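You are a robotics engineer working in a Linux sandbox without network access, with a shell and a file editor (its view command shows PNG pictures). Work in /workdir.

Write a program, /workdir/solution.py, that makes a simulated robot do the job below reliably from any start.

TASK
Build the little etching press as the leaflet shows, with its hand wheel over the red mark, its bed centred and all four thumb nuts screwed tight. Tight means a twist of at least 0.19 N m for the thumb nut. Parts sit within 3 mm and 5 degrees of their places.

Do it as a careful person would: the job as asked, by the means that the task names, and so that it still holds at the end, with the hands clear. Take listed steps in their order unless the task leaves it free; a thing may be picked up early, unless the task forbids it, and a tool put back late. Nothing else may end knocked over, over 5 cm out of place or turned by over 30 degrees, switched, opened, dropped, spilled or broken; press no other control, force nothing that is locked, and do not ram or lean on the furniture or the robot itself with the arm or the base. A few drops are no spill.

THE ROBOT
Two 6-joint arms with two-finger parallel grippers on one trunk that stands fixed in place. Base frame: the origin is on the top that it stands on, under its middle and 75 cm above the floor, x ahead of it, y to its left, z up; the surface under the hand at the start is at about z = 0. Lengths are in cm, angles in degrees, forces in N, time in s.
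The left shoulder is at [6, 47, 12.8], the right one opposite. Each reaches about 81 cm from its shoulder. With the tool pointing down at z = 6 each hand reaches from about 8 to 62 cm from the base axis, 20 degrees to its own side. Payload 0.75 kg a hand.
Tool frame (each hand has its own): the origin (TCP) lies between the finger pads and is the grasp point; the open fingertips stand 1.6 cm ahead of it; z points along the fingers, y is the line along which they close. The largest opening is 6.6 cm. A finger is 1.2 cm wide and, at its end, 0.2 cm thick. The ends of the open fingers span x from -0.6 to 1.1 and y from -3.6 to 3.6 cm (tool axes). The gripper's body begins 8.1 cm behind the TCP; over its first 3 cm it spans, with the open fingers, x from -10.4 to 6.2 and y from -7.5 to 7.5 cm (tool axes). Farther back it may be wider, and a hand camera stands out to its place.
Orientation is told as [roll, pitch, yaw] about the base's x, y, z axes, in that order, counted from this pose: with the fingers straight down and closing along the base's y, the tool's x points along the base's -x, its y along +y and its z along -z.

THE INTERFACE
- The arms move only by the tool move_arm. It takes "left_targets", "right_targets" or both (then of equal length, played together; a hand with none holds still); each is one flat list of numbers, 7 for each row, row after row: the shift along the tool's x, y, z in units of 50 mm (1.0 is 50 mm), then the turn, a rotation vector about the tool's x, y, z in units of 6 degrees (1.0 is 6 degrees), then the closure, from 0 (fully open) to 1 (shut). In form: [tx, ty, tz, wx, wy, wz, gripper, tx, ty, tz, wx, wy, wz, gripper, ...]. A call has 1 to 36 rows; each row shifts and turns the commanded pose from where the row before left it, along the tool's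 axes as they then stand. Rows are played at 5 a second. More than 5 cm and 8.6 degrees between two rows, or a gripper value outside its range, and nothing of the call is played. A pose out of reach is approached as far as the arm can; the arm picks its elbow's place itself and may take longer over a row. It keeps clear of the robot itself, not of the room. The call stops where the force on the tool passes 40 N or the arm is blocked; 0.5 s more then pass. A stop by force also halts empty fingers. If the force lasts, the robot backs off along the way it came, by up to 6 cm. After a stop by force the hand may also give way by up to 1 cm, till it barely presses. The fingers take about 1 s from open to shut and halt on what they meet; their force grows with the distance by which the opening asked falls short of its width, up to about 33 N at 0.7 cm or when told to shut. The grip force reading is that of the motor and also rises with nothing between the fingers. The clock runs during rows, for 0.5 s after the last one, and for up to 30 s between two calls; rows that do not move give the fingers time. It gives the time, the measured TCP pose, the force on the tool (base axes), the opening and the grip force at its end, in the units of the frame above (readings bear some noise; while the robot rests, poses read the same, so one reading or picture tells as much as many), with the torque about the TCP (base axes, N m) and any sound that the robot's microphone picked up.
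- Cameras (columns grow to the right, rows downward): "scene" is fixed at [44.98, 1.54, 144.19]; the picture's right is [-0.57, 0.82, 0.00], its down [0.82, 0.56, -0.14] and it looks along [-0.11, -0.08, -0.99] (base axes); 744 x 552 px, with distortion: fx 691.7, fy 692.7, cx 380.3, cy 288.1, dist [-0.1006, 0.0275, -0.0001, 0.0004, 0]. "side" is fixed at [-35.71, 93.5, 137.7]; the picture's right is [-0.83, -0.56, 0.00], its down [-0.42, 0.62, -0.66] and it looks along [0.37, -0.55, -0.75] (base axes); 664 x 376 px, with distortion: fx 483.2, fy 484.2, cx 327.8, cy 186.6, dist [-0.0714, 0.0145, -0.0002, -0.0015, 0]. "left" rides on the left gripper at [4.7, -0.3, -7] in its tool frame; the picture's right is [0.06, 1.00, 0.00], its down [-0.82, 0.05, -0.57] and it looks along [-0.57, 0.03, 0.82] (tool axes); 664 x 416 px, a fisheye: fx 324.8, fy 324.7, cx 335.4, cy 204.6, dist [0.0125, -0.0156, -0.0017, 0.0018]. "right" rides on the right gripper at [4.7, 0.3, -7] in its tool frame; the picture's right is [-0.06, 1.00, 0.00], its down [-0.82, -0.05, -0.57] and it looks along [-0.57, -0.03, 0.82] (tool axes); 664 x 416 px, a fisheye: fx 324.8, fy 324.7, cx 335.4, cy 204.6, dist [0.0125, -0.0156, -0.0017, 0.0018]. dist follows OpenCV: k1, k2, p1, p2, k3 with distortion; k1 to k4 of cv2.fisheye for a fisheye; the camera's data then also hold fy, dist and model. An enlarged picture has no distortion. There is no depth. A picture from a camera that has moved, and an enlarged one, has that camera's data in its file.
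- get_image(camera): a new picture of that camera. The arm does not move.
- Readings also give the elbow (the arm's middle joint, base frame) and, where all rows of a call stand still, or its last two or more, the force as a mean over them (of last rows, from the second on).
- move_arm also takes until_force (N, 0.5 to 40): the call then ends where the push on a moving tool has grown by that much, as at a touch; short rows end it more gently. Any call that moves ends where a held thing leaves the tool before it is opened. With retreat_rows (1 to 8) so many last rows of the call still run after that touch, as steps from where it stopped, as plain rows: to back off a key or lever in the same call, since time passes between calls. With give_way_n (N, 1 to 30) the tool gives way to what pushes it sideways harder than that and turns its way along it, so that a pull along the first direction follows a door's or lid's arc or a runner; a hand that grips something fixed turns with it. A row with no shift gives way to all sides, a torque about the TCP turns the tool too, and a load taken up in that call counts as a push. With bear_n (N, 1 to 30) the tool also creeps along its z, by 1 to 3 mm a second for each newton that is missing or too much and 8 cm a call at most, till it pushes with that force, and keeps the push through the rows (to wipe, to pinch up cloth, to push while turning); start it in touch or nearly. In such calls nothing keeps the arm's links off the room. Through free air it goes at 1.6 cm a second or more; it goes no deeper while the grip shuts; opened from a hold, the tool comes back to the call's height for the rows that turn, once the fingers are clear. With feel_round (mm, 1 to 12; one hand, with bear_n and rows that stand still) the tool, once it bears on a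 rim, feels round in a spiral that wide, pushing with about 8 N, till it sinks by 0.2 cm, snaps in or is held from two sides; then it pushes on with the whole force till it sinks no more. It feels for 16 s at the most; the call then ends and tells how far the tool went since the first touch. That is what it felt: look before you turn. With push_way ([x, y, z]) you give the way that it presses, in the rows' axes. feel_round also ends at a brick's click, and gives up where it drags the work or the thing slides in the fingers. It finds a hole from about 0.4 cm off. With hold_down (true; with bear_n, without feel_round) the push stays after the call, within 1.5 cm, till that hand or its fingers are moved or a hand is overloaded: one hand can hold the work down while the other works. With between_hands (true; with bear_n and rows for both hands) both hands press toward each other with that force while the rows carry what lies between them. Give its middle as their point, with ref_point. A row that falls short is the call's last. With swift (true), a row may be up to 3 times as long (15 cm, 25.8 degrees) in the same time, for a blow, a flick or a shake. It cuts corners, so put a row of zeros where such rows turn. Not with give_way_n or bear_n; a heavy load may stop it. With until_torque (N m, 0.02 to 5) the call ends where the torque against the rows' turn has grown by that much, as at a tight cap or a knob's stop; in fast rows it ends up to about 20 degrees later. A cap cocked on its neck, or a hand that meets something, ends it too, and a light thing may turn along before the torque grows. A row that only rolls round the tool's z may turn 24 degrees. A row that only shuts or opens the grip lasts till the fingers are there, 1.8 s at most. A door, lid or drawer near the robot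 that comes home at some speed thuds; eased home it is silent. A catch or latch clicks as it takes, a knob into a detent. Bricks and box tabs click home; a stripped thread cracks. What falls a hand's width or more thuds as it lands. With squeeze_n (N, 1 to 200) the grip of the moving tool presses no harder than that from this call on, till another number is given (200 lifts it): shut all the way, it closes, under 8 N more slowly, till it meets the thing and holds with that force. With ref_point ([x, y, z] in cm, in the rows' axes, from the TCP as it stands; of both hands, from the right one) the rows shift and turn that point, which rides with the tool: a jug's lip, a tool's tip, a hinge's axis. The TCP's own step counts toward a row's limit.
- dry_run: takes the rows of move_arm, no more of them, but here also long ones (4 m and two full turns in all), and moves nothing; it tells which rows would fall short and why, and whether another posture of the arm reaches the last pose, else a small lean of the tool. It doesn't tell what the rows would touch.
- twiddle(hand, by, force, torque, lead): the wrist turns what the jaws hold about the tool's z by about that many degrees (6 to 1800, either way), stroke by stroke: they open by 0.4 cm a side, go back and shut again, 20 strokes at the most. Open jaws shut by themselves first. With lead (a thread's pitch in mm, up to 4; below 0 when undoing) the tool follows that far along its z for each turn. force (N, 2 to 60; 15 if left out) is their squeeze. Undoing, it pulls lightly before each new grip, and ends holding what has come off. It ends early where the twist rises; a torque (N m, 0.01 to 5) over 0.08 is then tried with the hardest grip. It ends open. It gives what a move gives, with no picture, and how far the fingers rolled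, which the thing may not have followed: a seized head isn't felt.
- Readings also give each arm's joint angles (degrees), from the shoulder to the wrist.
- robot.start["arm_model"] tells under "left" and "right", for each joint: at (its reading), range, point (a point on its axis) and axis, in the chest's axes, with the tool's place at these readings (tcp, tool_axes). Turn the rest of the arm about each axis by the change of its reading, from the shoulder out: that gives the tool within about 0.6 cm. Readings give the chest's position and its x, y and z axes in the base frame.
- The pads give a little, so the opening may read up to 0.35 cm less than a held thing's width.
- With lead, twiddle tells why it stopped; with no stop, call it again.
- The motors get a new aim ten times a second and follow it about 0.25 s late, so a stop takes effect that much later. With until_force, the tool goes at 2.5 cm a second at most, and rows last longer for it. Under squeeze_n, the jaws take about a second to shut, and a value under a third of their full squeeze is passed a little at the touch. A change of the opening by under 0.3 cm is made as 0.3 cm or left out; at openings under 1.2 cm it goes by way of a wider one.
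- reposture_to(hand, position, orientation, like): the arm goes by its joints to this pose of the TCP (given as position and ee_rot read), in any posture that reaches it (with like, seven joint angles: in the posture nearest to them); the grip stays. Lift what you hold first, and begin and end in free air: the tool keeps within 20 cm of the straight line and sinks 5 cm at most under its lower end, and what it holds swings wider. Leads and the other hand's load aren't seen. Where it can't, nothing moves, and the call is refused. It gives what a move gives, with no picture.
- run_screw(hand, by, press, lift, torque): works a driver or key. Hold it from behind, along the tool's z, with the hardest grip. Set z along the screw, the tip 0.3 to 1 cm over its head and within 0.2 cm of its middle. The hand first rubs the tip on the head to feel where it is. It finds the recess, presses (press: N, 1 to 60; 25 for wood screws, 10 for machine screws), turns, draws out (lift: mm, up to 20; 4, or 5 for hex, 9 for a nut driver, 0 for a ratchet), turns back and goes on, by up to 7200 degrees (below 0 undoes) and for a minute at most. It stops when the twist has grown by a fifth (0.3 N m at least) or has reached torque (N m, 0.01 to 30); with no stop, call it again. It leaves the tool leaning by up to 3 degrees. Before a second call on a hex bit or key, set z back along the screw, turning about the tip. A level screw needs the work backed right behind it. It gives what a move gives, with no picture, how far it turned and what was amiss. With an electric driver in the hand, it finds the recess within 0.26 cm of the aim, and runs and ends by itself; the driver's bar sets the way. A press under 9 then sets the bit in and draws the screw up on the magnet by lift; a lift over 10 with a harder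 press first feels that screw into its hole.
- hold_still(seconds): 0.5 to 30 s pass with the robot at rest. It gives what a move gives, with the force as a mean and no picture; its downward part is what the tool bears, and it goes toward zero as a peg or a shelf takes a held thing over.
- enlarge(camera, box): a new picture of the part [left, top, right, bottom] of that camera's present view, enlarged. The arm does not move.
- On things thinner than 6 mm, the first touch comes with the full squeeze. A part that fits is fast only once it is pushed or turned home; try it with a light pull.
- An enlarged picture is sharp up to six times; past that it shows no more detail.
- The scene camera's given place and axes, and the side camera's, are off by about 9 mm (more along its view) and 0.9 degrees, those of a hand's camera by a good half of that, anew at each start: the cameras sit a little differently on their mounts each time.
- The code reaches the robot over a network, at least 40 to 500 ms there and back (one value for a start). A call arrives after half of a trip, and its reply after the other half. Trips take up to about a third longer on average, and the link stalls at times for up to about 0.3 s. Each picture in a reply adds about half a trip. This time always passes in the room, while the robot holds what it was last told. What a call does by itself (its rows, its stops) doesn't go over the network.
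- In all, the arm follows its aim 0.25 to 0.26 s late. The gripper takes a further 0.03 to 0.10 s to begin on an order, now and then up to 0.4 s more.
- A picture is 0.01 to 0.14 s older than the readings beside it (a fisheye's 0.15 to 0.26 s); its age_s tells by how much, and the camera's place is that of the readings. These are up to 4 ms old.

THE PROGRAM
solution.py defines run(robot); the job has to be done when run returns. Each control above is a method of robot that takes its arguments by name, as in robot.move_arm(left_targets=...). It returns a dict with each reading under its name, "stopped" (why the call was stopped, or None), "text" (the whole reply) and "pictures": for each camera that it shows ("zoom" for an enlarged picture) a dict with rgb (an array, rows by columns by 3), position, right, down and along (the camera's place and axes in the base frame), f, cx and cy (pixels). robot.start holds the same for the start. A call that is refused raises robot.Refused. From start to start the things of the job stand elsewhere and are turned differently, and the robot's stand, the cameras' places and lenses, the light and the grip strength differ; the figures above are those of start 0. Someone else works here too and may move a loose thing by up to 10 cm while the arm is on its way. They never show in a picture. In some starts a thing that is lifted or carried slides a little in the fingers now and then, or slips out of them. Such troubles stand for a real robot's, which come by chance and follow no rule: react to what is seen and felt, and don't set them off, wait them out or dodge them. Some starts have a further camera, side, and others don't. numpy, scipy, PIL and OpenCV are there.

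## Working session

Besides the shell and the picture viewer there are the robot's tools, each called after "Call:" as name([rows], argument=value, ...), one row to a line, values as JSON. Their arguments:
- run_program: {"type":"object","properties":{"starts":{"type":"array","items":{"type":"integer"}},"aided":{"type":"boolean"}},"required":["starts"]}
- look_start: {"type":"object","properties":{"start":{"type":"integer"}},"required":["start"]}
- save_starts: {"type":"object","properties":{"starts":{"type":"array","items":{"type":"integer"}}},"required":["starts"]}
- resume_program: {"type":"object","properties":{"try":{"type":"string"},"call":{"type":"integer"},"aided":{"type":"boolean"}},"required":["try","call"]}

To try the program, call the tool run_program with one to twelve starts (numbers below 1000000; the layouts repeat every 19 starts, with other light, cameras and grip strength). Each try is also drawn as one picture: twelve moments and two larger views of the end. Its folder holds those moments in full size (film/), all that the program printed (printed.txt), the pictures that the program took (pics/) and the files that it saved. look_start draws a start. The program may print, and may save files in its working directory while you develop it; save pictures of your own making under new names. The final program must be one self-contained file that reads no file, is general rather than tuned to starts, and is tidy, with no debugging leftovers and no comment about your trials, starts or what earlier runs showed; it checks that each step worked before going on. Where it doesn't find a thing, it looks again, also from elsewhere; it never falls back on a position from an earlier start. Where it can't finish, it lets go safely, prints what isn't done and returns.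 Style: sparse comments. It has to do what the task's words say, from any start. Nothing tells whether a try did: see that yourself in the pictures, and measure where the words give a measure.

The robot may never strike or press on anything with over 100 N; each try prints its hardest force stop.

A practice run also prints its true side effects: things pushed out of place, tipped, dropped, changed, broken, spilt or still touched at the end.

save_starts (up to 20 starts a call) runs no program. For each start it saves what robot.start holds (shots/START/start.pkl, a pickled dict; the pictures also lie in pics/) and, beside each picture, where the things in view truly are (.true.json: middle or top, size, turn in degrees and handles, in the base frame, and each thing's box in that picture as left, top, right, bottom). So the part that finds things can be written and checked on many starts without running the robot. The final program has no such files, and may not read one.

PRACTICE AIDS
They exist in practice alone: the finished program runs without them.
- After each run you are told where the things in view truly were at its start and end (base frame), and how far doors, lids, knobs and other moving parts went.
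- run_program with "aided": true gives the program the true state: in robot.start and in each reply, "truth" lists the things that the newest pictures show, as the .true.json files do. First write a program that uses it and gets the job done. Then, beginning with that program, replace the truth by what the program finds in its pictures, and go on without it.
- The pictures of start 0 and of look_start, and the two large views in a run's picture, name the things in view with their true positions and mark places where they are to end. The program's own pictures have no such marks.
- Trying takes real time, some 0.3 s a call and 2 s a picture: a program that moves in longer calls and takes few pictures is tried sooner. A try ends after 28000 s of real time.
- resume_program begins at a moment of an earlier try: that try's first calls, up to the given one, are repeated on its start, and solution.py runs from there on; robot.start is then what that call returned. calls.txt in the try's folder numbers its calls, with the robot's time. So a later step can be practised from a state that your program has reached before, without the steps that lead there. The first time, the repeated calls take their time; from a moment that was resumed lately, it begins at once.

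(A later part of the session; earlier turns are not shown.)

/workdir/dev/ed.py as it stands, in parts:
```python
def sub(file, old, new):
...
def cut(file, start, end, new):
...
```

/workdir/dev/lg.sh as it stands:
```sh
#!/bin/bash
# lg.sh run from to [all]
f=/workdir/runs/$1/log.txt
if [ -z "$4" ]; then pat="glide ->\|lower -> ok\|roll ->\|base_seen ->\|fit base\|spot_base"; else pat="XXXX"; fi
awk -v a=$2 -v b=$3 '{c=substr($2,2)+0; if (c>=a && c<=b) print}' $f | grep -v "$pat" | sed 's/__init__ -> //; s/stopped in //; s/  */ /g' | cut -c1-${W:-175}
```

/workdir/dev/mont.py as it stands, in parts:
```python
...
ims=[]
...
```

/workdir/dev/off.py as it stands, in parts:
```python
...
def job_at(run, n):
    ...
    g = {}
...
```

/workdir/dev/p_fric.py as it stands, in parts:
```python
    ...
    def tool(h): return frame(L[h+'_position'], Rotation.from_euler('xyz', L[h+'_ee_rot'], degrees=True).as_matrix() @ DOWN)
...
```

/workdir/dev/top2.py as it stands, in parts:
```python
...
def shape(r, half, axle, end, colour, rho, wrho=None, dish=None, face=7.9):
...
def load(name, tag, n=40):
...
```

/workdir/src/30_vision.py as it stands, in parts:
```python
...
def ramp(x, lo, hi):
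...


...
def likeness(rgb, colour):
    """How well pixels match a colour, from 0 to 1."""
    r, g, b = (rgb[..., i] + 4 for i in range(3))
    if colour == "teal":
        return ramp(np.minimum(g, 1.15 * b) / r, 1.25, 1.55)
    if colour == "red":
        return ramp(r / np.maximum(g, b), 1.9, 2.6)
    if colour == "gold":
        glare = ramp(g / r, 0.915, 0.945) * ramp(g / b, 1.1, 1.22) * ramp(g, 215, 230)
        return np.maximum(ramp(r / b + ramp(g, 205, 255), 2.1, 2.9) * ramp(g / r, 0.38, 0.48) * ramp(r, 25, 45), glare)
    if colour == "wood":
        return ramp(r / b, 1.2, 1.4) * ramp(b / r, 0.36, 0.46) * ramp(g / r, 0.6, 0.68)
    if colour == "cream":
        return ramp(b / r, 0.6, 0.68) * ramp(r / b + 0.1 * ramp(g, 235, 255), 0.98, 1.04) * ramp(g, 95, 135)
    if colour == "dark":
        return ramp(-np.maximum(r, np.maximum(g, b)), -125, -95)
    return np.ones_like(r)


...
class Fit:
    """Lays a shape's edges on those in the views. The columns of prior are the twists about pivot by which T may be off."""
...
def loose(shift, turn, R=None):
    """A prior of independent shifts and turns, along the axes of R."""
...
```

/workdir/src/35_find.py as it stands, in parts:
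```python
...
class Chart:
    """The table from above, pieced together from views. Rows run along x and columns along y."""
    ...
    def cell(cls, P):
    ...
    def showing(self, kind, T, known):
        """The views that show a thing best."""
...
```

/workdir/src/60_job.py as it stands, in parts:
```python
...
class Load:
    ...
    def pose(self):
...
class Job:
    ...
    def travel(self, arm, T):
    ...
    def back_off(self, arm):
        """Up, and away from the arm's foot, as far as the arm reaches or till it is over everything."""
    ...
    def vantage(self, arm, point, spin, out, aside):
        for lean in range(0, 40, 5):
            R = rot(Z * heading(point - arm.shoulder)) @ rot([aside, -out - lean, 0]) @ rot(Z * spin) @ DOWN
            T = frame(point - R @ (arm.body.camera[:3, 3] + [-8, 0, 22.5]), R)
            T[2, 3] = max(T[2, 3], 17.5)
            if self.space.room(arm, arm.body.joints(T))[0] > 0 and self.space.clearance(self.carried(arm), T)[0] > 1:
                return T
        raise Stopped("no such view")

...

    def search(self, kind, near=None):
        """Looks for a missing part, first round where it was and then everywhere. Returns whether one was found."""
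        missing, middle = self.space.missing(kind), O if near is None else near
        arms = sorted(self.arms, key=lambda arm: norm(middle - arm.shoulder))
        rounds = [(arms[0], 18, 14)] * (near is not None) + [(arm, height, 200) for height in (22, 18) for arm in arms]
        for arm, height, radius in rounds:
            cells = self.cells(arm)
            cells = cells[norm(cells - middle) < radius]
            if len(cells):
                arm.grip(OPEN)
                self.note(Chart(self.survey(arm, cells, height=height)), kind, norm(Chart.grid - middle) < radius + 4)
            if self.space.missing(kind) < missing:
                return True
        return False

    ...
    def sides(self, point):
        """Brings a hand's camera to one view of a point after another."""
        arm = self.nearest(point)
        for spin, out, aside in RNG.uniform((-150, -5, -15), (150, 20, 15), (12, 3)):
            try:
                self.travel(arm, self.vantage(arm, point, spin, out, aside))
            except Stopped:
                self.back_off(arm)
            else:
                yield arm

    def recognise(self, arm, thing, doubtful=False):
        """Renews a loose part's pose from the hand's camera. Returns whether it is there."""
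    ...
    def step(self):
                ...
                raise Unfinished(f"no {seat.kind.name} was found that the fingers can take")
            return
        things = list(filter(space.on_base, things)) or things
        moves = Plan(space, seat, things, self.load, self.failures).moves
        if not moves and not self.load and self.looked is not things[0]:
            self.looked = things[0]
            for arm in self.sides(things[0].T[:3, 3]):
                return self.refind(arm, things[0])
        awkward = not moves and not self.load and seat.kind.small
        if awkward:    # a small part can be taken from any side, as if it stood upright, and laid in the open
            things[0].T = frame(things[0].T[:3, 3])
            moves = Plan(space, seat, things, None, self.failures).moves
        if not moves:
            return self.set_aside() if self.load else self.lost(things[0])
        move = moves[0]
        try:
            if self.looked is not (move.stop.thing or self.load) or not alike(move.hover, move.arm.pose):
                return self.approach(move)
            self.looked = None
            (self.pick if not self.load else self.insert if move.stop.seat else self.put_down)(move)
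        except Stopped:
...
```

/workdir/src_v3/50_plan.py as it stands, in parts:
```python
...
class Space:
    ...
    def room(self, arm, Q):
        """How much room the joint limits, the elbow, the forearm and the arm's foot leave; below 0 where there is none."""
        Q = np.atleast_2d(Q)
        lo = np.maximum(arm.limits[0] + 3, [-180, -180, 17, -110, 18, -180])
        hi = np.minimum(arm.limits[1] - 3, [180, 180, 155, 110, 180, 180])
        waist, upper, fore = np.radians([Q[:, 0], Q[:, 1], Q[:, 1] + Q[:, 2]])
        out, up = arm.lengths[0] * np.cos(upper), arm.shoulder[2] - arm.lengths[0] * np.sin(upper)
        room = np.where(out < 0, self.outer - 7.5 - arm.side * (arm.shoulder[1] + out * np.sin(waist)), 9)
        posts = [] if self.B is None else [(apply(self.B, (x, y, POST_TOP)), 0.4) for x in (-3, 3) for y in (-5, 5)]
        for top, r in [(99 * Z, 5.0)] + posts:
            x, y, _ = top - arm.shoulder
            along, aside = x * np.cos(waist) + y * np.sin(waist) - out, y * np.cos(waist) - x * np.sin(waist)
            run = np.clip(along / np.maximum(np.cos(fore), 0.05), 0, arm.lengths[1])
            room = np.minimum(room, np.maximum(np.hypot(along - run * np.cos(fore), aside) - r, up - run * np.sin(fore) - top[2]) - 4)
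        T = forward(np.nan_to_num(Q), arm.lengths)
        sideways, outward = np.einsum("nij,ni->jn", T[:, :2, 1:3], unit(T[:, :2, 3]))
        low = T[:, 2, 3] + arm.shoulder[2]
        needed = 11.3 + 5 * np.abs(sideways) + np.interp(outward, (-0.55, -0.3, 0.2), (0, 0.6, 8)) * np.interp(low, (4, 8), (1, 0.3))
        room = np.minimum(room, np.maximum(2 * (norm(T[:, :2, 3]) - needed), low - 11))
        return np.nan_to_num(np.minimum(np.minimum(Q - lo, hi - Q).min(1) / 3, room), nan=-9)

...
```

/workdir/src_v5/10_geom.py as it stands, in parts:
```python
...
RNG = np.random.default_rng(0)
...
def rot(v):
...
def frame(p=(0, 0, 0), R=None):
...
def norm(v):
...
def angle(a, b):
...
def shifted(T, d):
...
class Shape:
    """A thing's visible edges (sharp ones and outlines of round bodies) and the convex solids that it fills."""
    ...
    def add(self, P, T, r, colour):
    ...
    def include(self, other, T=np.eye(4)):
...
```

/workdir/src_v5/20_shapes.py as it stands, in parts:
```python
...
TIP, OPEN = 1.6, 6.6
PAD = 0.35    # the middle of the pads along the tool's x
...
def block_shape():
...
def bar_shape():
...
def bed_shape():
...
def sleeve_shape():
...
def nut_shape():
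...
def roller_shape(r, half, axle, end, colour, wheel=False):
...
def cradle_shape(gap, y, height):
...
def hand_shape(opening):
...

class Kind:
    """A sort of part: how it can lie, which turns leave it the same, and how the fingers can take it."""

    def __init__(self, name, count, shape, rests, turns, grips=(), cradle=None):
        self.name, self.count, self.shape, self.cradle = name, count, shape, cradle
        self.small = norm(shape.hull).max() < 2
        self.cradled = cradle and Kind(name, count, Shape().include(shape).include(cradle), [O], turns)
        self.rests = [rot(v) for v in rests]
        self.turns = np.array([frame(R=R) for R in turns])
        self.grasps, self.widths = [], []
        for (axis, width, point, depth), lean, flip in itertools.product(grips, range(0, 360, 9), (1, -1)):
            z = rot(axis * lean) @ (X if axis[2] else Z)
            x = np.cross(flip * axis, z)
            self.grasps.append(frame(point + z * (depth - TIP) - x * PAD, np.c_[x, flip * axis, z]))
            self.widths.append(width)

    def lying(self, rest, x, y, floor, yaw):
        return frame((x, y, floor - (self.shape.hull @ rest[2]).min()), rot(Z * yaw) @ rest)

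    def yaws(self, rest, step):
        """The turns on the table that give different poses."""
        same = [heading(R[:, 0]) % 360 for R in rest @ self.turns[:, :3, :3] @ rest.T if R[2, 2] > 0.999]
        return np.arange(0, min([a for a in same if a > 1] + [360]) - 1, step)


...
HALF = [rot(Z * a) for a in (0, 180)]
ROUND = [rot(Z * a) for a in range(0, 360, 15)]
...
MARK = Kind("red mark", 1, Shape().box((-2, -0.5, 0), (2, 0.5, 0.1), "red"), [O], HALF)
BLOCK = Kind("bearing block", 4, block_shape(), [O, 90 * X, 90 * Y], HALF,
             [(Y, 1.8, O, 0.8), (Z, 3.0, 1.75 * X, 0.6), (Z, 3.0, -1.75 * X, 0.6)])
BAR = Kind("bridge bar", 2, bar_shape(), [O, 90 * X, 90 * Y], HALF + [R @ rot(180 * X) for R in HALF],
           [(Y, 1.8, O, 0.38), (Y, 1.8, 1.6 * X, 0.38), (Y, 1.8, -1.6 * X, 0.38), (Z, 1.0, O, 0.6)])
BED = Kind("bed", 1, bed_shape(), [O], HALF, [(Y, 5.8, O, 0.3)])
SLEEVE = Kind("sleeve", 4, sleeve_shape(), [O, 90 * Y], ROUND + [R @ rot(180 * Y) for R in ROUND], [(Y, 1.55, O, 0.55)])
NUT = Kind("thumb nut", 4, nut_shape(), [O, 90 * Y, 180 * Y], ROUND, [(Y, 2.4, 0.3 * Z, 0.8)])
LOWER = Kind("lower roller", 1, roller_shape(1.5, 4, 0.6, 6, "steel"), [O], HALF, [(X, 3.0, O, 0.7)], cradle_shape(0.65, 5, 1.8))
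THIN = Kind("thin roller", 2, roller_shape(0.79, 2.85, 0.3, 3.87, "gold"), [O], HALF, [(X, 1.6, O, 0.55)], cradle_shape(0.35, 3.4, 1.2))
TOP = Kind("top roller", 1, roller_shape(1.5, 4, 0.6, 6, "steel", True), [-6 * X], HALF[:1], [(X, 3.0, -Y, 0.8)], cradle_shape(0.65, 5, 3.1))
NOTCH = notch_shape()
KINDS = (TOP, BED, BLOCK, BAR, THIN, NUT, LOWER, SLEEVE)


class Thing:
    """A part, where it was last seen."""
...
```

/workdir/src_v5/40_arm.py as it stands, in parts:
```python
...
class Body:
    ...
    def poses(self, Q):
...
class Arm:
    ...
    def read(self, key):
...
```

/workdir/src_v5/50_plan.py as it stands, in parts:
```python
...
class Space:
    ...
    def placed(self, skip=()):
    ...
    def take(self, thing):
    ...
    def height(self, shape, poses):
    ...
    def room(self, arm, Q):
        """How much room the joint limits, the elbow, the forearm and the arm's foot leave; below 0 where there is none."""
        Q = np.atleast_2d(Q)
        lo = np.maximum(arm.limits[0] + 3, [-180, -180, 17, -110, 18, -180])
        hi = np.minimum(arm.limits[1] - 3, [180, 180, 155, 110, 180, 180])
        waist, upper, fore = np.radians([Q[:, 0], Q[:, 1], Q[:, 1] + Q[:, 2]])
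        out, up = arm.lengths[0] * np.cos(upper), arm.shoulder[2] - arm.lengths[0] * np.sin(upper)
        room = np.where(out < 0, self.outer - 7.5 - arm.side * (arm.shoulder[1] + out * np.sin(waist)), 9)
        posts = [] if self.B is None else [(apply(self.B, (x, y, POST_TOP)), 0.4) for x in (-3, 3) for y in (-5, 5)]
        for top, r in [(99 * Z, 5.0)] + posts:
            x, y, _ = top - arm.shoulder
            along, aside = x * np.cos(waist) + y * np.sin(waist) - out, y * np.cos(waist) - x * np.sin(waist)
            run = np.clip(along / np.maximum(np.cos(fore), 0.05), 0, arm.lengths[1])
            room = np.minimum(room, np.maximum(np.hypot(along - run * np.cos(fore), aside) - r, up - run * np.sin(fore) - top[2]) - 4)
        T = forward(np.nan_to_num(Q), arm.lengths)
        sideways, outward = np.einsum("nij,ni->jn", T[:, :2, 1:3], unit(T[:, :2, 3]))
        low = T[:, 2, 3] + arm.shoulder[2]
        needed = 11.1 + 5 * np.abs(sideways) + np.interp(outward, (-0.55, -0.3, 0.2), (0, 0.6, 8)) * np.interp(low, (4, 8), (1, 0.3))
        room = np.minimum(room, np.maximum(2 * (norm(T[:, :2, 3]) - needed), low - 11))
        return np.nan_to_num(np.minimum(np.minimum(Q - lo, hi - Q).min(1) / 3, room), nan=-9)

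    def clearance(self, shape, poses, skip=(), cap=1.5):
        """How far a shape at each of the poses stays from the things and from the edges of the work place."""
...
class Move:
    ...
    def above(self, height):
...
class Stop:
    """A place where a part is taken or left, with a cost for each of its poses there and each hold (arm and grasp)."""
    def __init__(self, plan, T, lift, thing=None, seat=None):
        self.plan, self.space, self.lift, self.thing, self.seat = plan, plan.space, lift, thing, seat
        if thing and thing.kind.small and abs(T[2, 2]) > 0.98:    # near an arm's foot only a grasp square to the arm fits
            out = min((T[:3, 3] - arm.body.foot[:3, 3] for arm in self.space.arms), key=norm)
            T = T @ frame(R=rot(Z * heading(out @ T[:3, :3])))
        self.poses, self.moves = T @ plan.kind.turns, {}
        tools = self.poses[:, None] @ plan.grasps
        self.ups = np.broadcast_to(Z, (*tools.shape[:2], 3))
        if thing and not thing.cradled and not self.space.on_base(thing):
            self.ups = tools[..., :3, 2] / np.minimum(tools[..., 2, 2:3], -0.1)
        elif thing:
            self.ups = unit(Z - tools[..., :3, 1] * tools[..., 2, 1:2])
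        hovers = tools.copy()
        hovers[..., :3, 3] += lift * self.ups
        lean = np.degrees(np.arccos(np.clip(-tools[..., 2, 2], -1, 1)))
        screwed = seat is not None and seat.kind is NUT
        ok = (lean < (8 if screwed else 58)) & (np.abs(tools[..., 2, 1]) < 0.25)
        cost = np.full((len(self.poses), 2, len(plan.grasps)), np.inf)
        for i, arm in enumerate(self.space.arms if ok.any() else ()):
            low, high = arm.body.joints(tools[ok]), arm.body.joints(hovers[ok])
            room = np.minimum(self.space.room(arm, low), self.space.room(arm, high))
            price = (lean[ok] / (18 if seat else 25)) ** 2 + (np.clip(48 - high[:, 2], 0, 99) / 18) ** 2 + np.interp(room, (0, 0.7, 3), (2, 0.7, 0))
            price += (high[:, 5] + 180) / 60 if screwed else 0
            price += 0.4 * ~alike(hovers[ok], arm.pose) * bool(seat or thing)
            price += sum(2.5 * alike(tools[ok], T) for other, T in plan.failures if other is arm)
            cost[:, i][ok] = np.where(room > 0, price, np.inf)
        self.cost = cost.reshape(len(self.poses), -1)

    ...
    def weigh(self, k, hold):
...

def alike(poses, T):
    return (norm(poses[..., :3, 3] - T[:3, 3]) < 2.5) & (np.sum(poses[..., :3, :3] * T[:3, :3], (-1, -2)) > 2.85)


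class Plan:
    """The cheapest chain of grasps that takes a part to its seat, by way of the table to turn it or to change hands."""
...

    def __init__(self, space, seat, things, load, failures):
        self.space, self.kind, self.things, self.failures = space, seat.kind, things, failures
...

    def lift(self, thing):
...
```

```bash
cd /workdir; for s in 60 70; do echo == $s; n=$(grep CHAOS runs/022_start$s/log.txt | tail -2 | head -1 | awk '{print substr($2,2)}'); W=190 bash dev/lg.sh 022_start$s $n 9999 | grep -v "anchor\|RAISED\|back_off\|^  *File\|^Trace\|fit " | head -50; done
```

```text
== 60
 546 c273 pick -> ok w1.48
 546 c273 plan 0.6 left (24.6,-0.9,5.0) l0 e43 r0.10 o2.5
 546 c273 CHAOS thin roller row 7
 549 c274 SOUND thud
 556 c280 search SEARCH thin roller [39.47 22.67 0. ]
 567 c287 survey -> 2
 567 c287 note thin roller STRAY [38.8 23.9 1.6] t90
 567 c287 find thin roller next 0.00
 567 c287 find thin roller next 0.18 | 0.55 [38.37 24.02 1.6 ] yaw54 tilt0.0
 567 c287 search -> FOUND True
 567 c287 plan 1.2 left (34.7,32.8,2.0) l0 e105 r0.00 o3.2 | left (24.6,-0.9,5.0) l0 e39 r0.10 o2.5
 575 c292 recognise -> True [34.67 32.73 1.99] yaw1 tilt0.0 TRUE [ 0.4 -0. 0. ] t90
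 575 c292 plan 0.8 left (34.7,32.7,2.0) l0 e105 r0.00 o3.2 | left (24.6,-0.9,5.0) l0 e39 r0.10 o2.5
 575 c292 pick left (34.7,32.7,2.0) l0 e105 r0.00 o3.2
 585 c297 pick -> ok w1.48
 585 c297 plan 0.8 left (24.6,-0.9,5.0) l0 e39 r0.10 o2.5
 585 c297 CHAOS thin roller row 9
 588 c298 SOUND thud
 595 c304 search SEARCH thin roller [27.28 2.2 0. ]
 605 c311 survey -> 2
 605 c311 note thin roller STRAY [32.5 11.8 1.6] t90
 605 c311 find thin roller next 0.00
 605 c311 find thin roller next 0.17 | 0.52 [32.37 11.8 1.59] yaw3 tilt0.0
 605 c311 search -> FOUND True
 605 c311 plan 3.7 left (32.4,11.8,1.6) l0 e78 r0.00 o3.2 | left (24.6,-0.9,5.0) l0 e42 r0.10 o2.5
 614 c316 recognise -> True [32.37 11.88 1.58] yaw3 tilt0.0 TRUE [ 0.1 -0. 0. ] t90
 614 c316 plan 3.3 left (32.4,11.9,1.6) l0 e78 r0.00 o3.2 | left (24.6,-0.9,5.0) l0 e42 r0.10 o2.5
 614 c316 pick left (32.4,11.9,1.6) l0 e78 r0.00 o3.2
 625 c322 pick -> ok w1.48
 625 c322 plan 3.1 left (24.6,-0.9,5.0) l0 e42 r0.10 o2.5
 629 c326 inspect -> True held [0.31 0. 1.08] w1.48
 629 c326 plan 2.8 left (24.6,-0.9,5.0) l1 e40 r0.10 o2.5
 629 c326 insert left (24.6,-0.9,5.0) l1 e40 r0.10 o2.5
 636 c330 release 
 640 c332 insert -> in
 640 c332 check_seat 
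 640 c332 sides SIDES
 643 c336 check_seat -> SEATED [0. 0. 0.] TRUE [-0.1 0.1 0. ] t90
 643 c336 fill ======== thin roller [7.5 0. 3. ] cpu155 MB349
 643 c336 plan inf 
 643 c336 sides SIDES
 650 c341 recognise -> True [38.42 24.05 1.58] yaw54 tilt0.0 TRUE [ 0.3 -0.1 0. ] t90
 650 c341 plan inf 
 650 c341 search SEARCH thin roller [38.42 24.05 0. ]
 668 c351 survey -> 3
 668 c351 note thin roller STRAY [38.8 23.9 1.6] t90
 668 c351 find thin roller next 0.00
 668 c351 find thin roller next 0.00 | 0.56 [38.39 23.95 1.6 ] yaw54 tilt0.0
 668 c351 search -> FOUND True
 668 c351 plan inf 
== 70
 564 c296 pick -> ok w1.5
 564 c296 plan 0.9 right (25.1,-6.5,5.7) l0 e68 r0.35 o2.5
 564 c296 CHAOS sleeve row 5
 567 c297 SOUND thud
 574 c303 search SEARCH sleeve [ 18.55 -14.53 0. ]
 589 c313 survey -> 3
 589 c313 note sleeve STRAY [ 7.6 -17.8 0.7] t90
 589 c313 find sleeve next 0.39 | 0.53 [ 7.7 -17.78 0.79] yaw106 tilt90.0 | 0.32 [18.96 -0.58 2.7 ] yaw-0 tilt0.0
 589 c313 search -> FOUND True
 589 c313 plan 1.3 right (35.6,-45.4,0.7) l0 e113 r0.00 o3.2 | right (25.1,-6.5,5.7) l0 e67 r0.35 o2.5
 609 c318 recognise -> True [ 35.74 -45.38 0.68] yaw0 tilt0.0 TRUE [-0.1 -0. 0. ] t0
 609 c318 plan 0.9 right (35.7,-45.4,0.7) l0 e113 r0.00 o3.2 | right (25.1,-6.5,5.7) l0 e67 r0.35 o2.5
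 609 c318 pick right (35.7,-45.4,0.7) l0 e113 r0.00 o3.2
 621 c323 pick -> ok w1.5
 621 c323 plan 0.9 right (25.1,-6.5,5.7) l0 e68 r0.35 o2.5
 630 c327 inspect -> True held [0.35 0.02 1.03] w1.5
 630 c327 plan 0.5 right (25.1,-6.5,5.7) l0 e69 r0.35 o2.5
 630 c327 insert right (25.1,-6.5,5.7) l0 e69 r0.35 o2.5
 641 c333 release 
 645 c335 insert -> in
 645 c335 check_seat 
 645 c335 sides SIDES
 648 c339 check_seat -> SEATED [ 0. -0. 0.] TRUE [-0. -0. 0.] t0
 648 c339 fill ======== sleeve [-3. 5. 3.7] cpu135 MB288
 648 c339 plan 3.6 right (13.8,-37.0,0.7) l18 e131 r0.10 o3.2 | right (25.1,3.5,5.7) l18 e43 r0.10 o2.5
 658 c344 recognise -> True [ 13.79 -36.98 0.69] yaw-0 tilt2.5 TRUE [-0.1 -0. 0. ] t0
 658 c344 plan 3.6 right (13.8,-37.0,0.7) l18 e131 r0.15 o3.2 | right (25.1,3.5,5.7) l18 e43 r0.10 o2.5
 658 c344 pick right (13.8,-37.0,0.7) l18 e131 r0.15 o3.2
 670 c349 pick -> ok w1.5
 670 c349 plan 1.9 right (25.1,3.5,5.7) l18 e54 r0.35 o2.5
 677 c353 inspect -> True held [0.41 0.02 1.18] w1.5
 677 c353 plan 1.5 right (25.1,3.5,5.7) l18 e54 r0.35 o2.5
 677 c353 insert right (25.1,3.5,5.7) l18 e54 r0.35 o2.5
 686 c358 lower -> CAUGHT
 692 c363 lower -> CAUGHT
 698 c368 lower -> CAUGHT
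 704 c373 lower -> CAUGHT
 710 c378 lower -> CAUGHT
 716 c383 insert -> BLOCKED
 716 c383 plan 2.0 right (25.1,3.5,5.7) l18 e54 r0.35 o2.5
 727 c388 inspect -> True held [0.39 0.01 1.01] w1.41
 727 c388 plan 2.3 right (25.1,3.5,5.7) l22 e63 r0.60 o2.5
 727 c388 insert right (25.1,3.5,5.7) l22 e63 r0.60 o2.5
 730 c389 lower -> CAUGHT
 743 c398 release 
 747 c400 insert -> in
 747 c400 check_seat 
 747 c400 sides SIDES
 750 c404 check_seat -> SEATED [0. 0. 0.] TRUE [-0.1 -0.1 0. ] t0
 750 c404 fill ======== sleeve [ 3. -5. 3.7] cpu140 MB288
```

```bash
cd /workdir; ls runs/022_start69/ck* runs/022_start60/ck* | tail -22 | tr '\n' ' '; cat > /tmp/a.py <<'E'
exec(open('/workdir/dev/off.py').read())
def why(run,n,kind,T):
    job=job_at(run,n); sp=job.space; seat=[s for s in job.seats if not s.thing][0]
    th=Thing(kind,T); sp.add(th)
    p=Plan(sp,seat,[th],None,[]); print(run,p.cost, sp.far, sp.B[:3,3])
    src=Stop(p,th.T,p.lift(th),th); G=len(p.grasps)
    for k,h in zip(*np.nonzero(np.isfinite(src.cost))):
        i,g=divmod(h,G); Tt=src.poses[k]@p.grasps[g]; up=src.ups[k,g]
        path=np.array([shifted(Tt,up*h) for h in (0.1,.35,.6,.9,1.3,2,3,4,5)])
        if k==0: print(i,g,f'lean{angle(Tt[:3,2],-Z):.0f} cost{src.cost[k,h]:.1f} more{src.weigh(k,h)[1]:.1f}',sp.clearance(hand_shape(round(p.widths[g]+.9,1)),path,[th]), f'h{sp.height(hand_shape(round(p.widths[g]+.9,1)),Tt):.2f}', f'seat{p.stops[0].cost[:,h].min():.1f}')
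why('022_start69',881,TOP,frame((46.72,-8.97,2.67),rot(Z*-53)@rot(-7.3*X)))
why('022_start60',351,THIN,frame((38.42,24.05,1.58),rot(Z*54)))
E
python3 /tmp/a.py; python3 dev/mont.py pics/m.png 2 0.6 runs/022_start69/v0871_recognise.jpg runs/022_start60/v0341_recognise.jpg
```

```text
runs/022_start69/ck0493.pkl runs/022_start69/ck0525.pkl runs/022_start69/ck0572.pkl runs/022_start69/ck0590.pkl runs/022_start69/ck0645.pkl runs/022_start69/ck0670.pkl runs/022_start69/ck0714.pkl runs/022_start69/ck0741.pkl runs/022_start69/ck0746.pkl runs/022_start69/ck0795.pkl runs/022_start69/ck0823.pkl runs/022_start69/ck0866.pkl runs/022_start69/ck0881.pkl runs/022_start69/ck0893.pkl runs/022_start69/ck0921.pkl runs/022_start69/ck0950.pkl runs/022_start69/ck0999.pkl runs/022_start69/ck1028.pkl runs/022_start69/ck1056.pkl runs/022_start69/ck1085.pkl runs/022_start69/ck1114.pkl runs/022_start69/ck1144.pkl 022_start69 inf 54.02154905083583 [32.5  -1.23  2.  ]
1 43 lean2 cost0.5 moreinf [-0.13 -0.04  0.1   0.39  0.78  1.48  1.5   1.5   1.5 ] h1.18 seat0.8
1 44 lean11 cost2.5 moreinf [-0.12 -0.02  0.04  0.3   0.67  1.35  1.5   1.5   1.5 ] h1.11 seat2.7
1 45 lean11 cost0.6 moreinf [-0.12 -0.02  0.04  0.3   0.67  1.36  1.5   1.5   1.5 ] h1.11 seat2.0
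1 46 lean20 cost1.8 moreinf [-0.11 -0.01 -0.01  0.24  0.62  0.95  0.95  1.5   1.5 ] h1.06 seatinf
1 47 lean20 cost1.0 moreinf [-0.11 -0.01 -0.01  0.23  0.64  0.95  0.95  1.5   1.5 ] h1.06 seatinf
1 48 lean29 cost2.1 moreinf [-0.1   0.   -0.01  0.22  0.59  0.95  0.95  1.45  1.5 ] h1.03 seatinf
1 49 lean29 cost1.7 moreinf [-0.1   0.   -0.01  0.21  0.61  0.95  0.95  1.45  1.5 ] h1.03 seatinf
022_start60 inf 52.0 [32.11 -0.77  2.  ]
0 36 lean18 cost0.9 moreinf [-0.37 -0.28 -0.19 -0.21 -0.13  0.23  1.    1.5   1.5 ] h0.09 seat2.8
0 38 lean9 cost0.5 moreinf [-0.38 -0.3  -0.21 -0.2  -0.16  0.14  1.16  1.5   1.5 ] h0.15 seatinf
0 40 lean0 cost0.4 moreinf [-0.38 -0.32 -0.23 -0.2  -0.16  0.15  1.15  1.5   1.5 ] h0.23 seatinf
0 42 lean9 cost0.5 moreinf [-0.38 -0.34 -0.25 -0.2  -0.17  0.06  1.07  1.5   1.5 ] h0.15 seatinf
0 44 lean18 cost0.9 moreinf [-0.38 -0.35 -0.25 -0.21 -0.19  0.07  1.12  1.5   1.5 ] h0.09 seat2.7
0 46 lean27 cost1.6 moreinf [-0.37 -0.34 -0.25 -0.19 -0.19  0.17  1.29  1.5   1.5 ] h0.04 seatinf
0 48 lean36 cost4.0 moreinf [-0.37 -0.31 -0.25 -0.19 -0.15  0.4   1.5   1.5   1.5 ] h0.01 seatinf
```

View /workdir/pics/m.png

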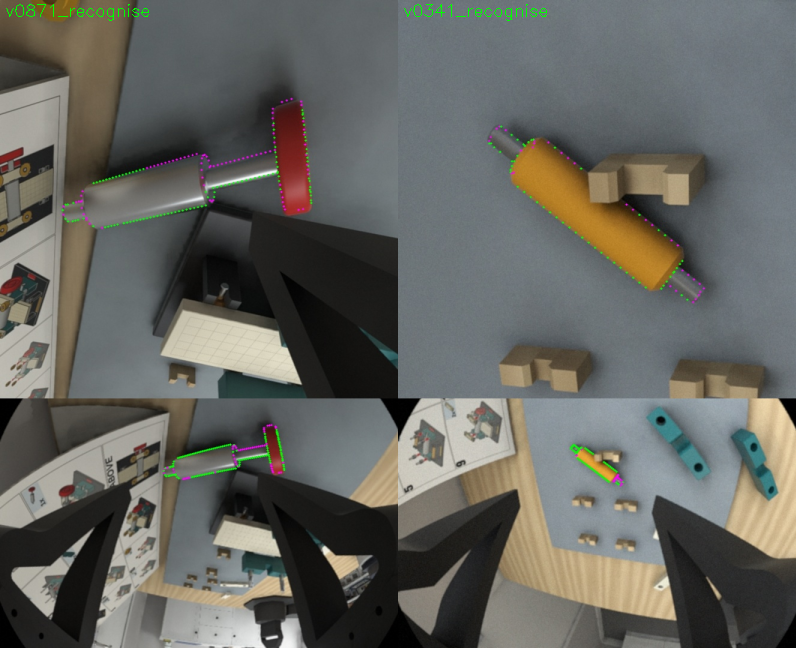

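```bash
cd /workdir; ls runs/022_start57/chart* runs/022_start61/chart* runs/022_start66/chart* | tr '\n' ' '; python3 - <<'E'
import cv2,numpy as np,glob
def crop(f,x,y,r=14):
    im=cv2.imread(f)[::-1,::-1]; i,j=int((x+6)/.16),int((y+64)/.16); n=int(r/.16)
    im=cv2.copyMakeBorder(im,n,n,n,n,0)[i:i+2*n,j:j+2*n][::-1,::-1]; return cv2.resize(im,(400,400))
a=[crop('runs/022_start57/chart0231.jpg',5,-1),crop('runs/022_start61/chart0228.jpg',19,1),crop(sorted(glob.glob('runs/022_start66/chart*'))[-2],2,8)]
b=cv2.imread('runs/022_start61/v0234_recognise.jpg')[:664]
cv2.imwrite('pics/m.png',np.hstack(a+[cv2.resize(b,(400,400))]))
E
n=1153; W=190 bash dev/lg.sh 022_start66 $n 1260 | grep -v "anchor\|RAISED\|back_off\|^  *File\|^Trace\|fit " | head -30
```

```text
runs/022_start57/chart0103.jpg runs/022_start57/chart0108.jpg runs/022_start57/chart0231.jpg runs/022_start57/chart0253.jpg runs/022_start57/chart0281.jpg runs/022_start57/chart0330.jpg runs/022_start57/chart0369.jpg runs/022_start57/chart0398.jpg runs/022_start57/chart0426.jpg runs/022_start57/chart0465.jpg runs/022_start57/chart0494.jpg runs/022_start57/chart0557.jpg runs/022_start61/chart0102.jpg runs/022_start61/chart0107.jpg runs/022_start61/chart0228.jpg runs/022_start61/chart0279.jpg runs/022_start61/chart0331.jpg runs/022_start61/chart0371.jpg runs/022_start61/chart0432.jpg runs/022_start61/chart0481.jpg runs/022_start61/chart0547.jpg runs/022_start61/chart0589.jpg runs/022_start61/chart0628.jpg runs/022_start61/chart0689.jpg runs/022_start61/chart0741.jpg runs/022_start66/chart0102.jpg runs/022_start66/chart0112.jpg runs/022_start66/chart0144.jpg runs/022_start66/chart0172.jpg runs/022_start66/chart0200.jpg runs/022_start66/chart0415.jpg runs/022_start66/chart0460.jpg runs/022_start66/chart0510.jpg runs/022_start66/chart0572.jpg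 runs/022_start66/chart0654.jpg runs/022_start66/chart0755.jpg runs/022_start66/chart0889.jpg runs/022_start66/chart0915.jpg runs/022_start66/chart0962.jpg runs/022_start66/chart1016.jpg runs/022_start66/chart1063.jpg runs/022_start66/chart1087.jpg runs/022_start66/chart1118.jpg runs/022_start66/chart1167.jpg runs/022_start66/chart1196.jpg runs/022_start66/chart1225.jpg runs/022_start66/chart1254.jpg runs/022_start66/chart1284.jpg runs/022_start66/chart1312.jpg runs/022_start66/chart1342.jpg runs/022_start66/chart1371.jpg runs/022_start66/chart1400.jpg  2111 c1153 plan 6.6 left (14.0,6.0,1.5) l36 e95 r0.00 o2.7 | left (14.0,6.0,1.5) l0 e86 r0.00 o2.7 | left (33.6,3.4,7.9) l0 e44 r0.10 o2.7
 2111 c1153 CHAOS bearing block row 0
 2114 c1154 SOUND thud
 2120 c1160 search SEARCH bearing block [ 5.71 13.73 0. ]
 2131 c1167 survey -> 2
 2131 c1167 note bearing block STRAY [0.7 8. 3.4] t108
 2131 c1167 find bearing block next 0.30
 2131 c1167 find bearing block FALLEN next 0.00
 2178 c1196 survey -> 9
 2178 c1196 note bearing block STRAY [0.7 8.1 3.3] t109
 2178 c1196 find bearing block next 0.41
 2178 c1196 find bearing block FALLEN next 0.75
 2237 c1225 survey -> 9
 2237 c1225 note bearing block STRAY [0.7 8.2 3.3] t109
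 2237 c1225 find bearing block next 0.07
 2237 c1225 find bearing block FALLEN next 0.00
 2289 c1254 survey -> 9
 2289 c1254 note bearing block STRAY [0.7 8.2 3.3] t109
 2289 c1254 find bearing block next 0.27
 2289 c1254 find bearing block FALLEN next 0.33
```

View /workdir/pics/m.png

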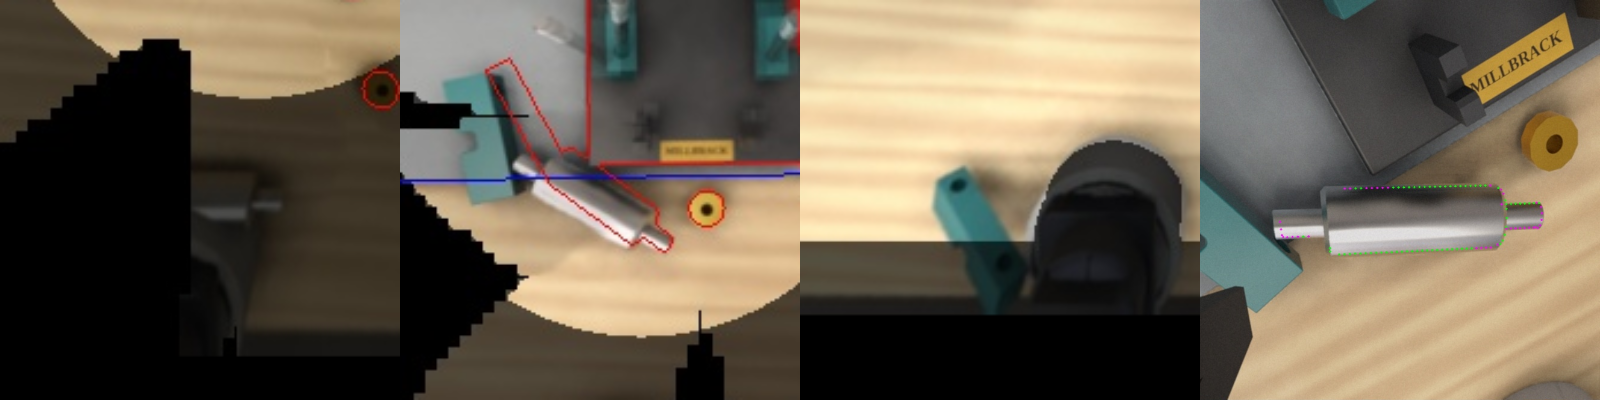

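```bash
cd /workdir; cp -r src src_v6; cat dev/ed.py; cat > /tmp/e.py <<'E'
exec(open('/workdir/dev/ed.py').read())
sub('30', "ramp(np.minimum(g, 1.15 * b) / r, 1.25, 1.55)", "ramp(np.minimum(g, 1.15 * b) / r, 1.15, 1.42)")
sub('50', "needed = 11.1 + 5", "needed = 11.3 + 5")
sub('50', "price += sum(2.5 * alike(tools[ok], T) for other, T in plan.failures if other is arm)",
          "price += sum(2.0 * alike(tools[ok], T) + 1.5 * alike(tools[ok], T, 6) for other, T in plan.failures if other is arm)")
sub('50', """def alike(poses, T):
    return (norm(poses[..., :3, 3] - T[:3, 3]) < 2.5) & (np.sum(poses[..., :3, :3] * T[:3, :3], (-1, -2)) > 2.85)""",
"""def alike(poses, T, degrees=22):
    trace = np.sum(poses[..., :3, :3] * T[:3, :3], (-1, -2))
    return (norm(poses[..., :3, 3] - T[:3, 3]) < 2.5) & (trace > 1 + 2 * np.cos(np.radians(degrees)))""")
E
python3 /tmp/e.py; sed -n 1,74p src/20_shapes.py | sed -n 1,12p; grep -n "grasps\|widths" src/*.py | cut -c1-170
```

```text
def sub(file, old, new):
    file = [f for f in __import__('glob').glob('/workdir/src/*.py') + __import__('glob').glob('/workdir/dev/*.py') if f.split('/')[-1].startswith(file)][0]
    s = open(file).read(); assert s.count(old) == 1, (file, old[:80], s.count(old)); open(file, 'w').write(s.replace(old, new))
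def cut(file, start, end, new):
    file = [f for f in __import__('glob').glob('/workdir/src/*.py') + __import__('glob').glob('/workdir/dev/*.py') if f.split('/')[-1].startswith(file)][0]
    s = open(file).read(); assert s.count(start) == 1, (file, start, s.count(start)); i = s.index(start); j = s.index(end, i) if end else len(s); open(file, 'w').write(s[:i] + new + s[j:])

# ---------------------------------------------------------------- the kit and the gripper

COLOURS = ("steel", "teal", "red", "gold", "cream", "dark", "wood")
MAT, PLATE = 0.8, 2.0    # heights over the table
POST_TOP, NUT_SEAT = 10.38, 9.25
TIP, OPEN = 1.6, 6.6
PAD = 0.35    # the middle of the pads along the tool's x


def base_shape():
    s = Shape(0.4)
src/20_shapes.py:145:        self.grasps, self.widths = [], []
src/20_shapes.py:149:            self.grasps.append(frame(point + z * (depth - TIP) - x * PAD, np.c_[x, flip * axis, z]))
src/20_shapes.py:150:            self.widths.append(width)
src/35_find.py:202:        if kind.small or not kind.grasps:
src/50_plan.py:172:# ---------------------------------------------------------------- grasps
src/50_plan.py:195:        tools = self.poses[:, None] @ plan.grasps
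src/50_plan.py:206:        cost = np.full((len(self.poses), 2, len(plan.grasps)), np.inf)
src/50_plan.py:229:        i, g = divmod(hold, len(plan.grasps))
src/50_plan.py:230:        pose, width = self.poses[k], plan.widths[g]
src/50_plan.py:231:        T, up = pose @ plan.grasps[g], self.ups[k, g]
src/50_plan.py:251:                move = Move(self, space.arms[i], pose, plan.grasps[g], width, opening, up)
src/50_plan.py:263:    """The cheapest chain of grasps that takes a part to its seat, by way of the table to turn it or to change hands."""
src/50_plan.py:269:        self.grasps = np.array(self.kind.grasps + ([load.grasp] if load else []))
src/50_plan.py:270:        self.widths = self.kind.widths + ([load.width] if load else [])
src/50_plan.py:271:        self.held = (space.arms.index(load.arm) + 1) * len(self.grasps) - 1 if load else None
src/50_plan.py:288:        for rests in (self.kind.rests, [DOWN @ self.grasps[-1, :3, :3].T]):
```

```bash
cd /workdir; cat dev/drop2.py; cat > /tmp/e.py <<'E'
exec(open('/workdir/dev/ed.py').read())
cut('20', "class Kind:", "    def lying(", '''def grasps_of(grips):
    """The tool's poses in a part's frame, each with its width. A grip gives the closing axis, the width, the place and the fingertips' depth."""
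    found = []
    for (axis, width, point, depth), lean, flip in itertools.product(grips, range(0, 360, 9), (1, -1)):
        z = rot(axis * lean) @ (X if axis[2] else Z)
        x = np.cross(flip * axis, z)
        found.append((frame(point + z * (depth - TIP) - x * PAD, np.c_[x, flip * axis, z]), width))
    return found


class Kind:
    """A sort of part: how it can lie, which turns leave it the same, and how the fingers can take it, at need near an end."""

    def __init__(self, name, count, shape, rests, turns, grips=(), ends=(), cradle=None):
        self.name, self.count, self.shape, self.cradle = name, count, shape, cradle
        self.small = norm(shape.hull).max() < 2
        self.cradled = cradle and Kind(name, count, Shape().include(shape).include(cradle), [O], turns)
        self.rests = [rot(v) for v in rests]
        self.turns = np.array([frame(R=R) for R in turns])
        self.grasps, self.ends = grasps_of(grips), grasps_of(ends)

''')
cut('20', 'BLOCK = Kind("bearing block"', "NOTCH = ", '''BLOCK = Kind("bearing block", 4, block_shape(), [O, 90 * X, 90 * Y], HALF,
             [(Y, 1.8, O, 0.8), (Z, 3.0, 1.75 * X, 0.6), (Z, 3.0, -1.75 * X, 0.6)], [(Y, 1.8, 2.8 * X, 0.6), (Z, 3.0, 3.3 * X, 0.4)])
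BAR = Kind("bridge bar", 2, bar_shape(), [O, 90 * X, 90 * Y], HALF + [R @ rot(180 * X) for R in HALF],
           [(Y, 1.8, O, 0.38), (Y, 1.8, 1.6 * X, 0.38), (Y, 1.8, -1.6 * X, 0.38), (Z, 1.0, O, 0.6)], [(Y, 1.8, 3.3 * X, 0.38), (Z, 1.0, 2 * X, 0.6)])
BED = Kind("bed", 1, bed_shape(), [O], HALF, [(Y, 5.8, O, 0.3)], [(Y, 5.8, 3.5 * X, 0.3)])
SLEEVE = Kind("sleeve", 4, sleeve_shape(), [O, 90 * Y], ROUND + [R @ rot(180 * Y) for R in ROUND], [(Y, 1.55, O, 0.55)])
NUT = Kind("thumb nut", 4, nut_shape(), [O, 90 * Y, 180 * Y], ROUND, [(Y, 2.4, 0.3 * Z, 0.8)])
LOWER = Kind("lower roller", 1, roller_shape(1.5, 4, 0.6, 6, "steel"), [O], HALF,
             [(X, 3.0, O, 0.7)], [(X, 3.0, y * Y, 0.45) for y in (1.5, 3)], cradle_shape(0.65, 5, 1.8))
THIN = Kind("thin roller", 2, roller_shape(0.79, 2.85, 0.3, 3.87, "gold"), [O], HALF,
            [(X, 1.6, O, 0.55)], [(X, 1.6, y * Y, 0.45) for y in (1.2, 2.3)], cradle_shape(0.35, 3.4, 1.2))
TOP = Kind("top roller", 1, roller_shape(1.5, 4, 0.6, 6, "steel", True), [-6 * X], HALF[:1],
           [(X, 3.0, -Y, 0.8)], [(X, 3.0, y * Y, 0.5) for y in (-3.2, 1.5)], cradle_shape(0.65, 5, 3.1))
''')
sub('50', "    def __init__(self, space, seat, things, load, failures):", "    def __init__(self, space, seat, things, load, failures, further=()):")
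sub('50', """        self.grasps = np.array(self.kind.grasps + ([load.grasp] if load else []))
        self.widths = self.kind.widths + ([load.width] if load else [])
""", """        self.grasps, self.widths = map(np.array, zip(*self.kind.grasps, *further, *([(load.grasp, load.width)] if load else [])))
""")
sub('60', """        awkward = not moves and not self.load and seat.kind.small
        if awkward:    # a small part can be taken from any side, as if it stood upright, and laid in the open
            things[0].T = frame(things[0].T[:3, 3])
            moves = Plan(space, seat, things, None, self.failures).moves
""", """        awkward = not moves and not self.load
        if awkward:    # it is laid in the open first: taken near an end or, if small, from any side as if it stood upright
            things[0].T = frame(things[0].T[:3, 3]) if seat.kind.small else things[0].T
            moves = Plan(space, seat, things[:1], None, self.failures, seat.kind.ends).moves
""")
sub('60', "        for lean in range(0, 40, 5):", "        for lean in (*range(0, 40, 5), -15, -30, -45):")
sub('60', """            try:
                self.travel(arm, self.vantage(arm, point, spin, out, aside))
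            except Stopped:
                self.back_off(arm)
            else:
                yield arm
""", """            try:
                self.travel(arm, self.vantage(arm, point, spin, out, aside))
            except Stopped:
                self.back_off(arm)
            else:
                yield arm
""")
sub('60', """    def search(self, kind, near=None):""", '''    def review(self, chart, area):
        """Forgets the loose parts that the chart does not show where they were. Gives their kinds."""
        space, gone = self.space, []
        for thing in space.things[:]:
            if not thing.seated and (area & chart.clear)[Chart.cell(thing.T[:3, 3])]:
                others = space.placed([thing])
                fit = Fit(chart.showing(thing.kind, thing.T, others), thing.shape, thing.T, loose(0.2, 2.0), others=others)
                if fit.count > 25 and fit.score < 0.25:
                    space.take(thing)
                    gone.append(thing.kind)
        return gone

    def search(self, kind, near=None):''')
E
python3 /tmp/e.py; cat > /tmp/a.py <<'E'
exec(open('/workdir/dev/off.py').read())
def why(run,n,kind,T):
    job=job_at(run,n); sp=job.space; seat=[s for s in job.seats if not s.thing][0]
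    th=Thing(kind,T); sp.add(th); t=time.time()
    p=Plan(sp,seat,[th],None,[],kind.ends); print(run,p.cost,time.time()-t,[(m.arm.name,m.pose[:3,3],m.tool[:3,3],round(angle(m.hover[:3,2],-Z))) for m in p.moves])
why('022_start69',881,TOP,frame((46.72,-8.97,2.67),rot(Z*-53)@rot(-7.3*X)))
why('022_start60',351,THIN,frame((38.42,24.05,1.58),rot(Z*54)))
job=job_at('022_start63',403); sp=job.space; seat=[s for s in job.seats if not s.thing][0]
th=[t for t in sp.things if t.kind is SLEEVE and not t.seated]; F=[]
for dy in (0,-.2,-.35,-.5):
  th[0].T[1,3]=-35.32+dy; F=[]
  for n in range(3):
    p=Plan(sp,seat,th,None,F); print(dy,n,round(p.cost,1),[(x.arm.name,round(angle(x.hover[:3,2],-Z))) for x in p.moves])
    if p.moves: F.append((p.moves[0].arm,p.moves[0].above(0)))
arm=job.arms[1]; ok=0
for spin,out,aside in RNG.uniform((-150,-5,-15),(150,20,15),(12,3)):
    try: job.vantage(arm,th[0].T[:3,3],spin,out,aside); ok+=1
    except Stopped: pass
print('views',ok)
E
python3 /tmp/a.py
```

```text
exec(open('/workdir/dev/off.py').read())
run='021_start39'; job=job_at(run,102); pm=picmap(run); sp=job.space
th=min((t for t in sp.things if t.kind is BLOCK), key=lambda t:norm(t.T[:2,3]-[19.6,18.1])); sp.take(th)
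for lo,hi in ((190,197),(197,225),(225,254),(254,283),(283,313)):
    cs=[c for c in sorted(pm) if lo<c<=hi]; LAST[0]=int('right' in pm[cs[0]])
    [t for t in sp.things if t.kind is BLOCK and t.T[1,3]>17][0].T=frame((41.43,18.08,2.29),rot(Z*77)); ch=Chart(views_at(job,pm,cs))
    for fallen in (True,):
        t0=time.time()
        r=ch.find(BLOCK,3,sp.inland&ch.clear,sp.heights,sp.placed()+sp.cradles(),None,fallen)
        print(len(cs),fallen,f'{time.time()-t0:.1f}s',[(round(f.worth,2),round(f.score,2),f.count,f.T[:3,3],round(angle(f.T[:3,2],Z))) for f in r])
022_start69 3.3271599794657893 0.13489842414855957 [('right', array([46.72, -8.97,  2.67]), array([0.  , 1.49, 1.15]), 11), ('right', array([32.5 , -1.23,  8.7 ]), array([0.  , 1.49, 1.15]), 18)]
022_start60 4.134025212686051 0.196122407913208 [('left', array([38.42, 24.05,  1.58]), array([0.  , 2.99, 0.99]), 18), ('left', array([39.61, -0.65,  5.  ]), array([0.  , 2.99, 0.99]), 18)]
0 0 10.4 [('right', 36), ('right', 36)]
0 1 13.9 [('right', 36), ('right', 36)]
0 2 17.4 [('right', 36), ('right', 36)]
-0.2 0 11.5 [('right', 36), ('right', 36)]
-0.2 1 15.0 [('right', 36), ('right', 36)]
-0.2 2 18.5 [('right', 36), ('right', 36)]
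-0.35 0 15.5 [('right', 45), ('right', 45)]
-0.35 1 19.0 [('right', 45), ('right', 45)]
-0.35 2 22.5 [('right', 45), ('right', 45)]
-0.5 0 inf []
-0.5 1 inf []
-0.5 2 inf []
views 12
```

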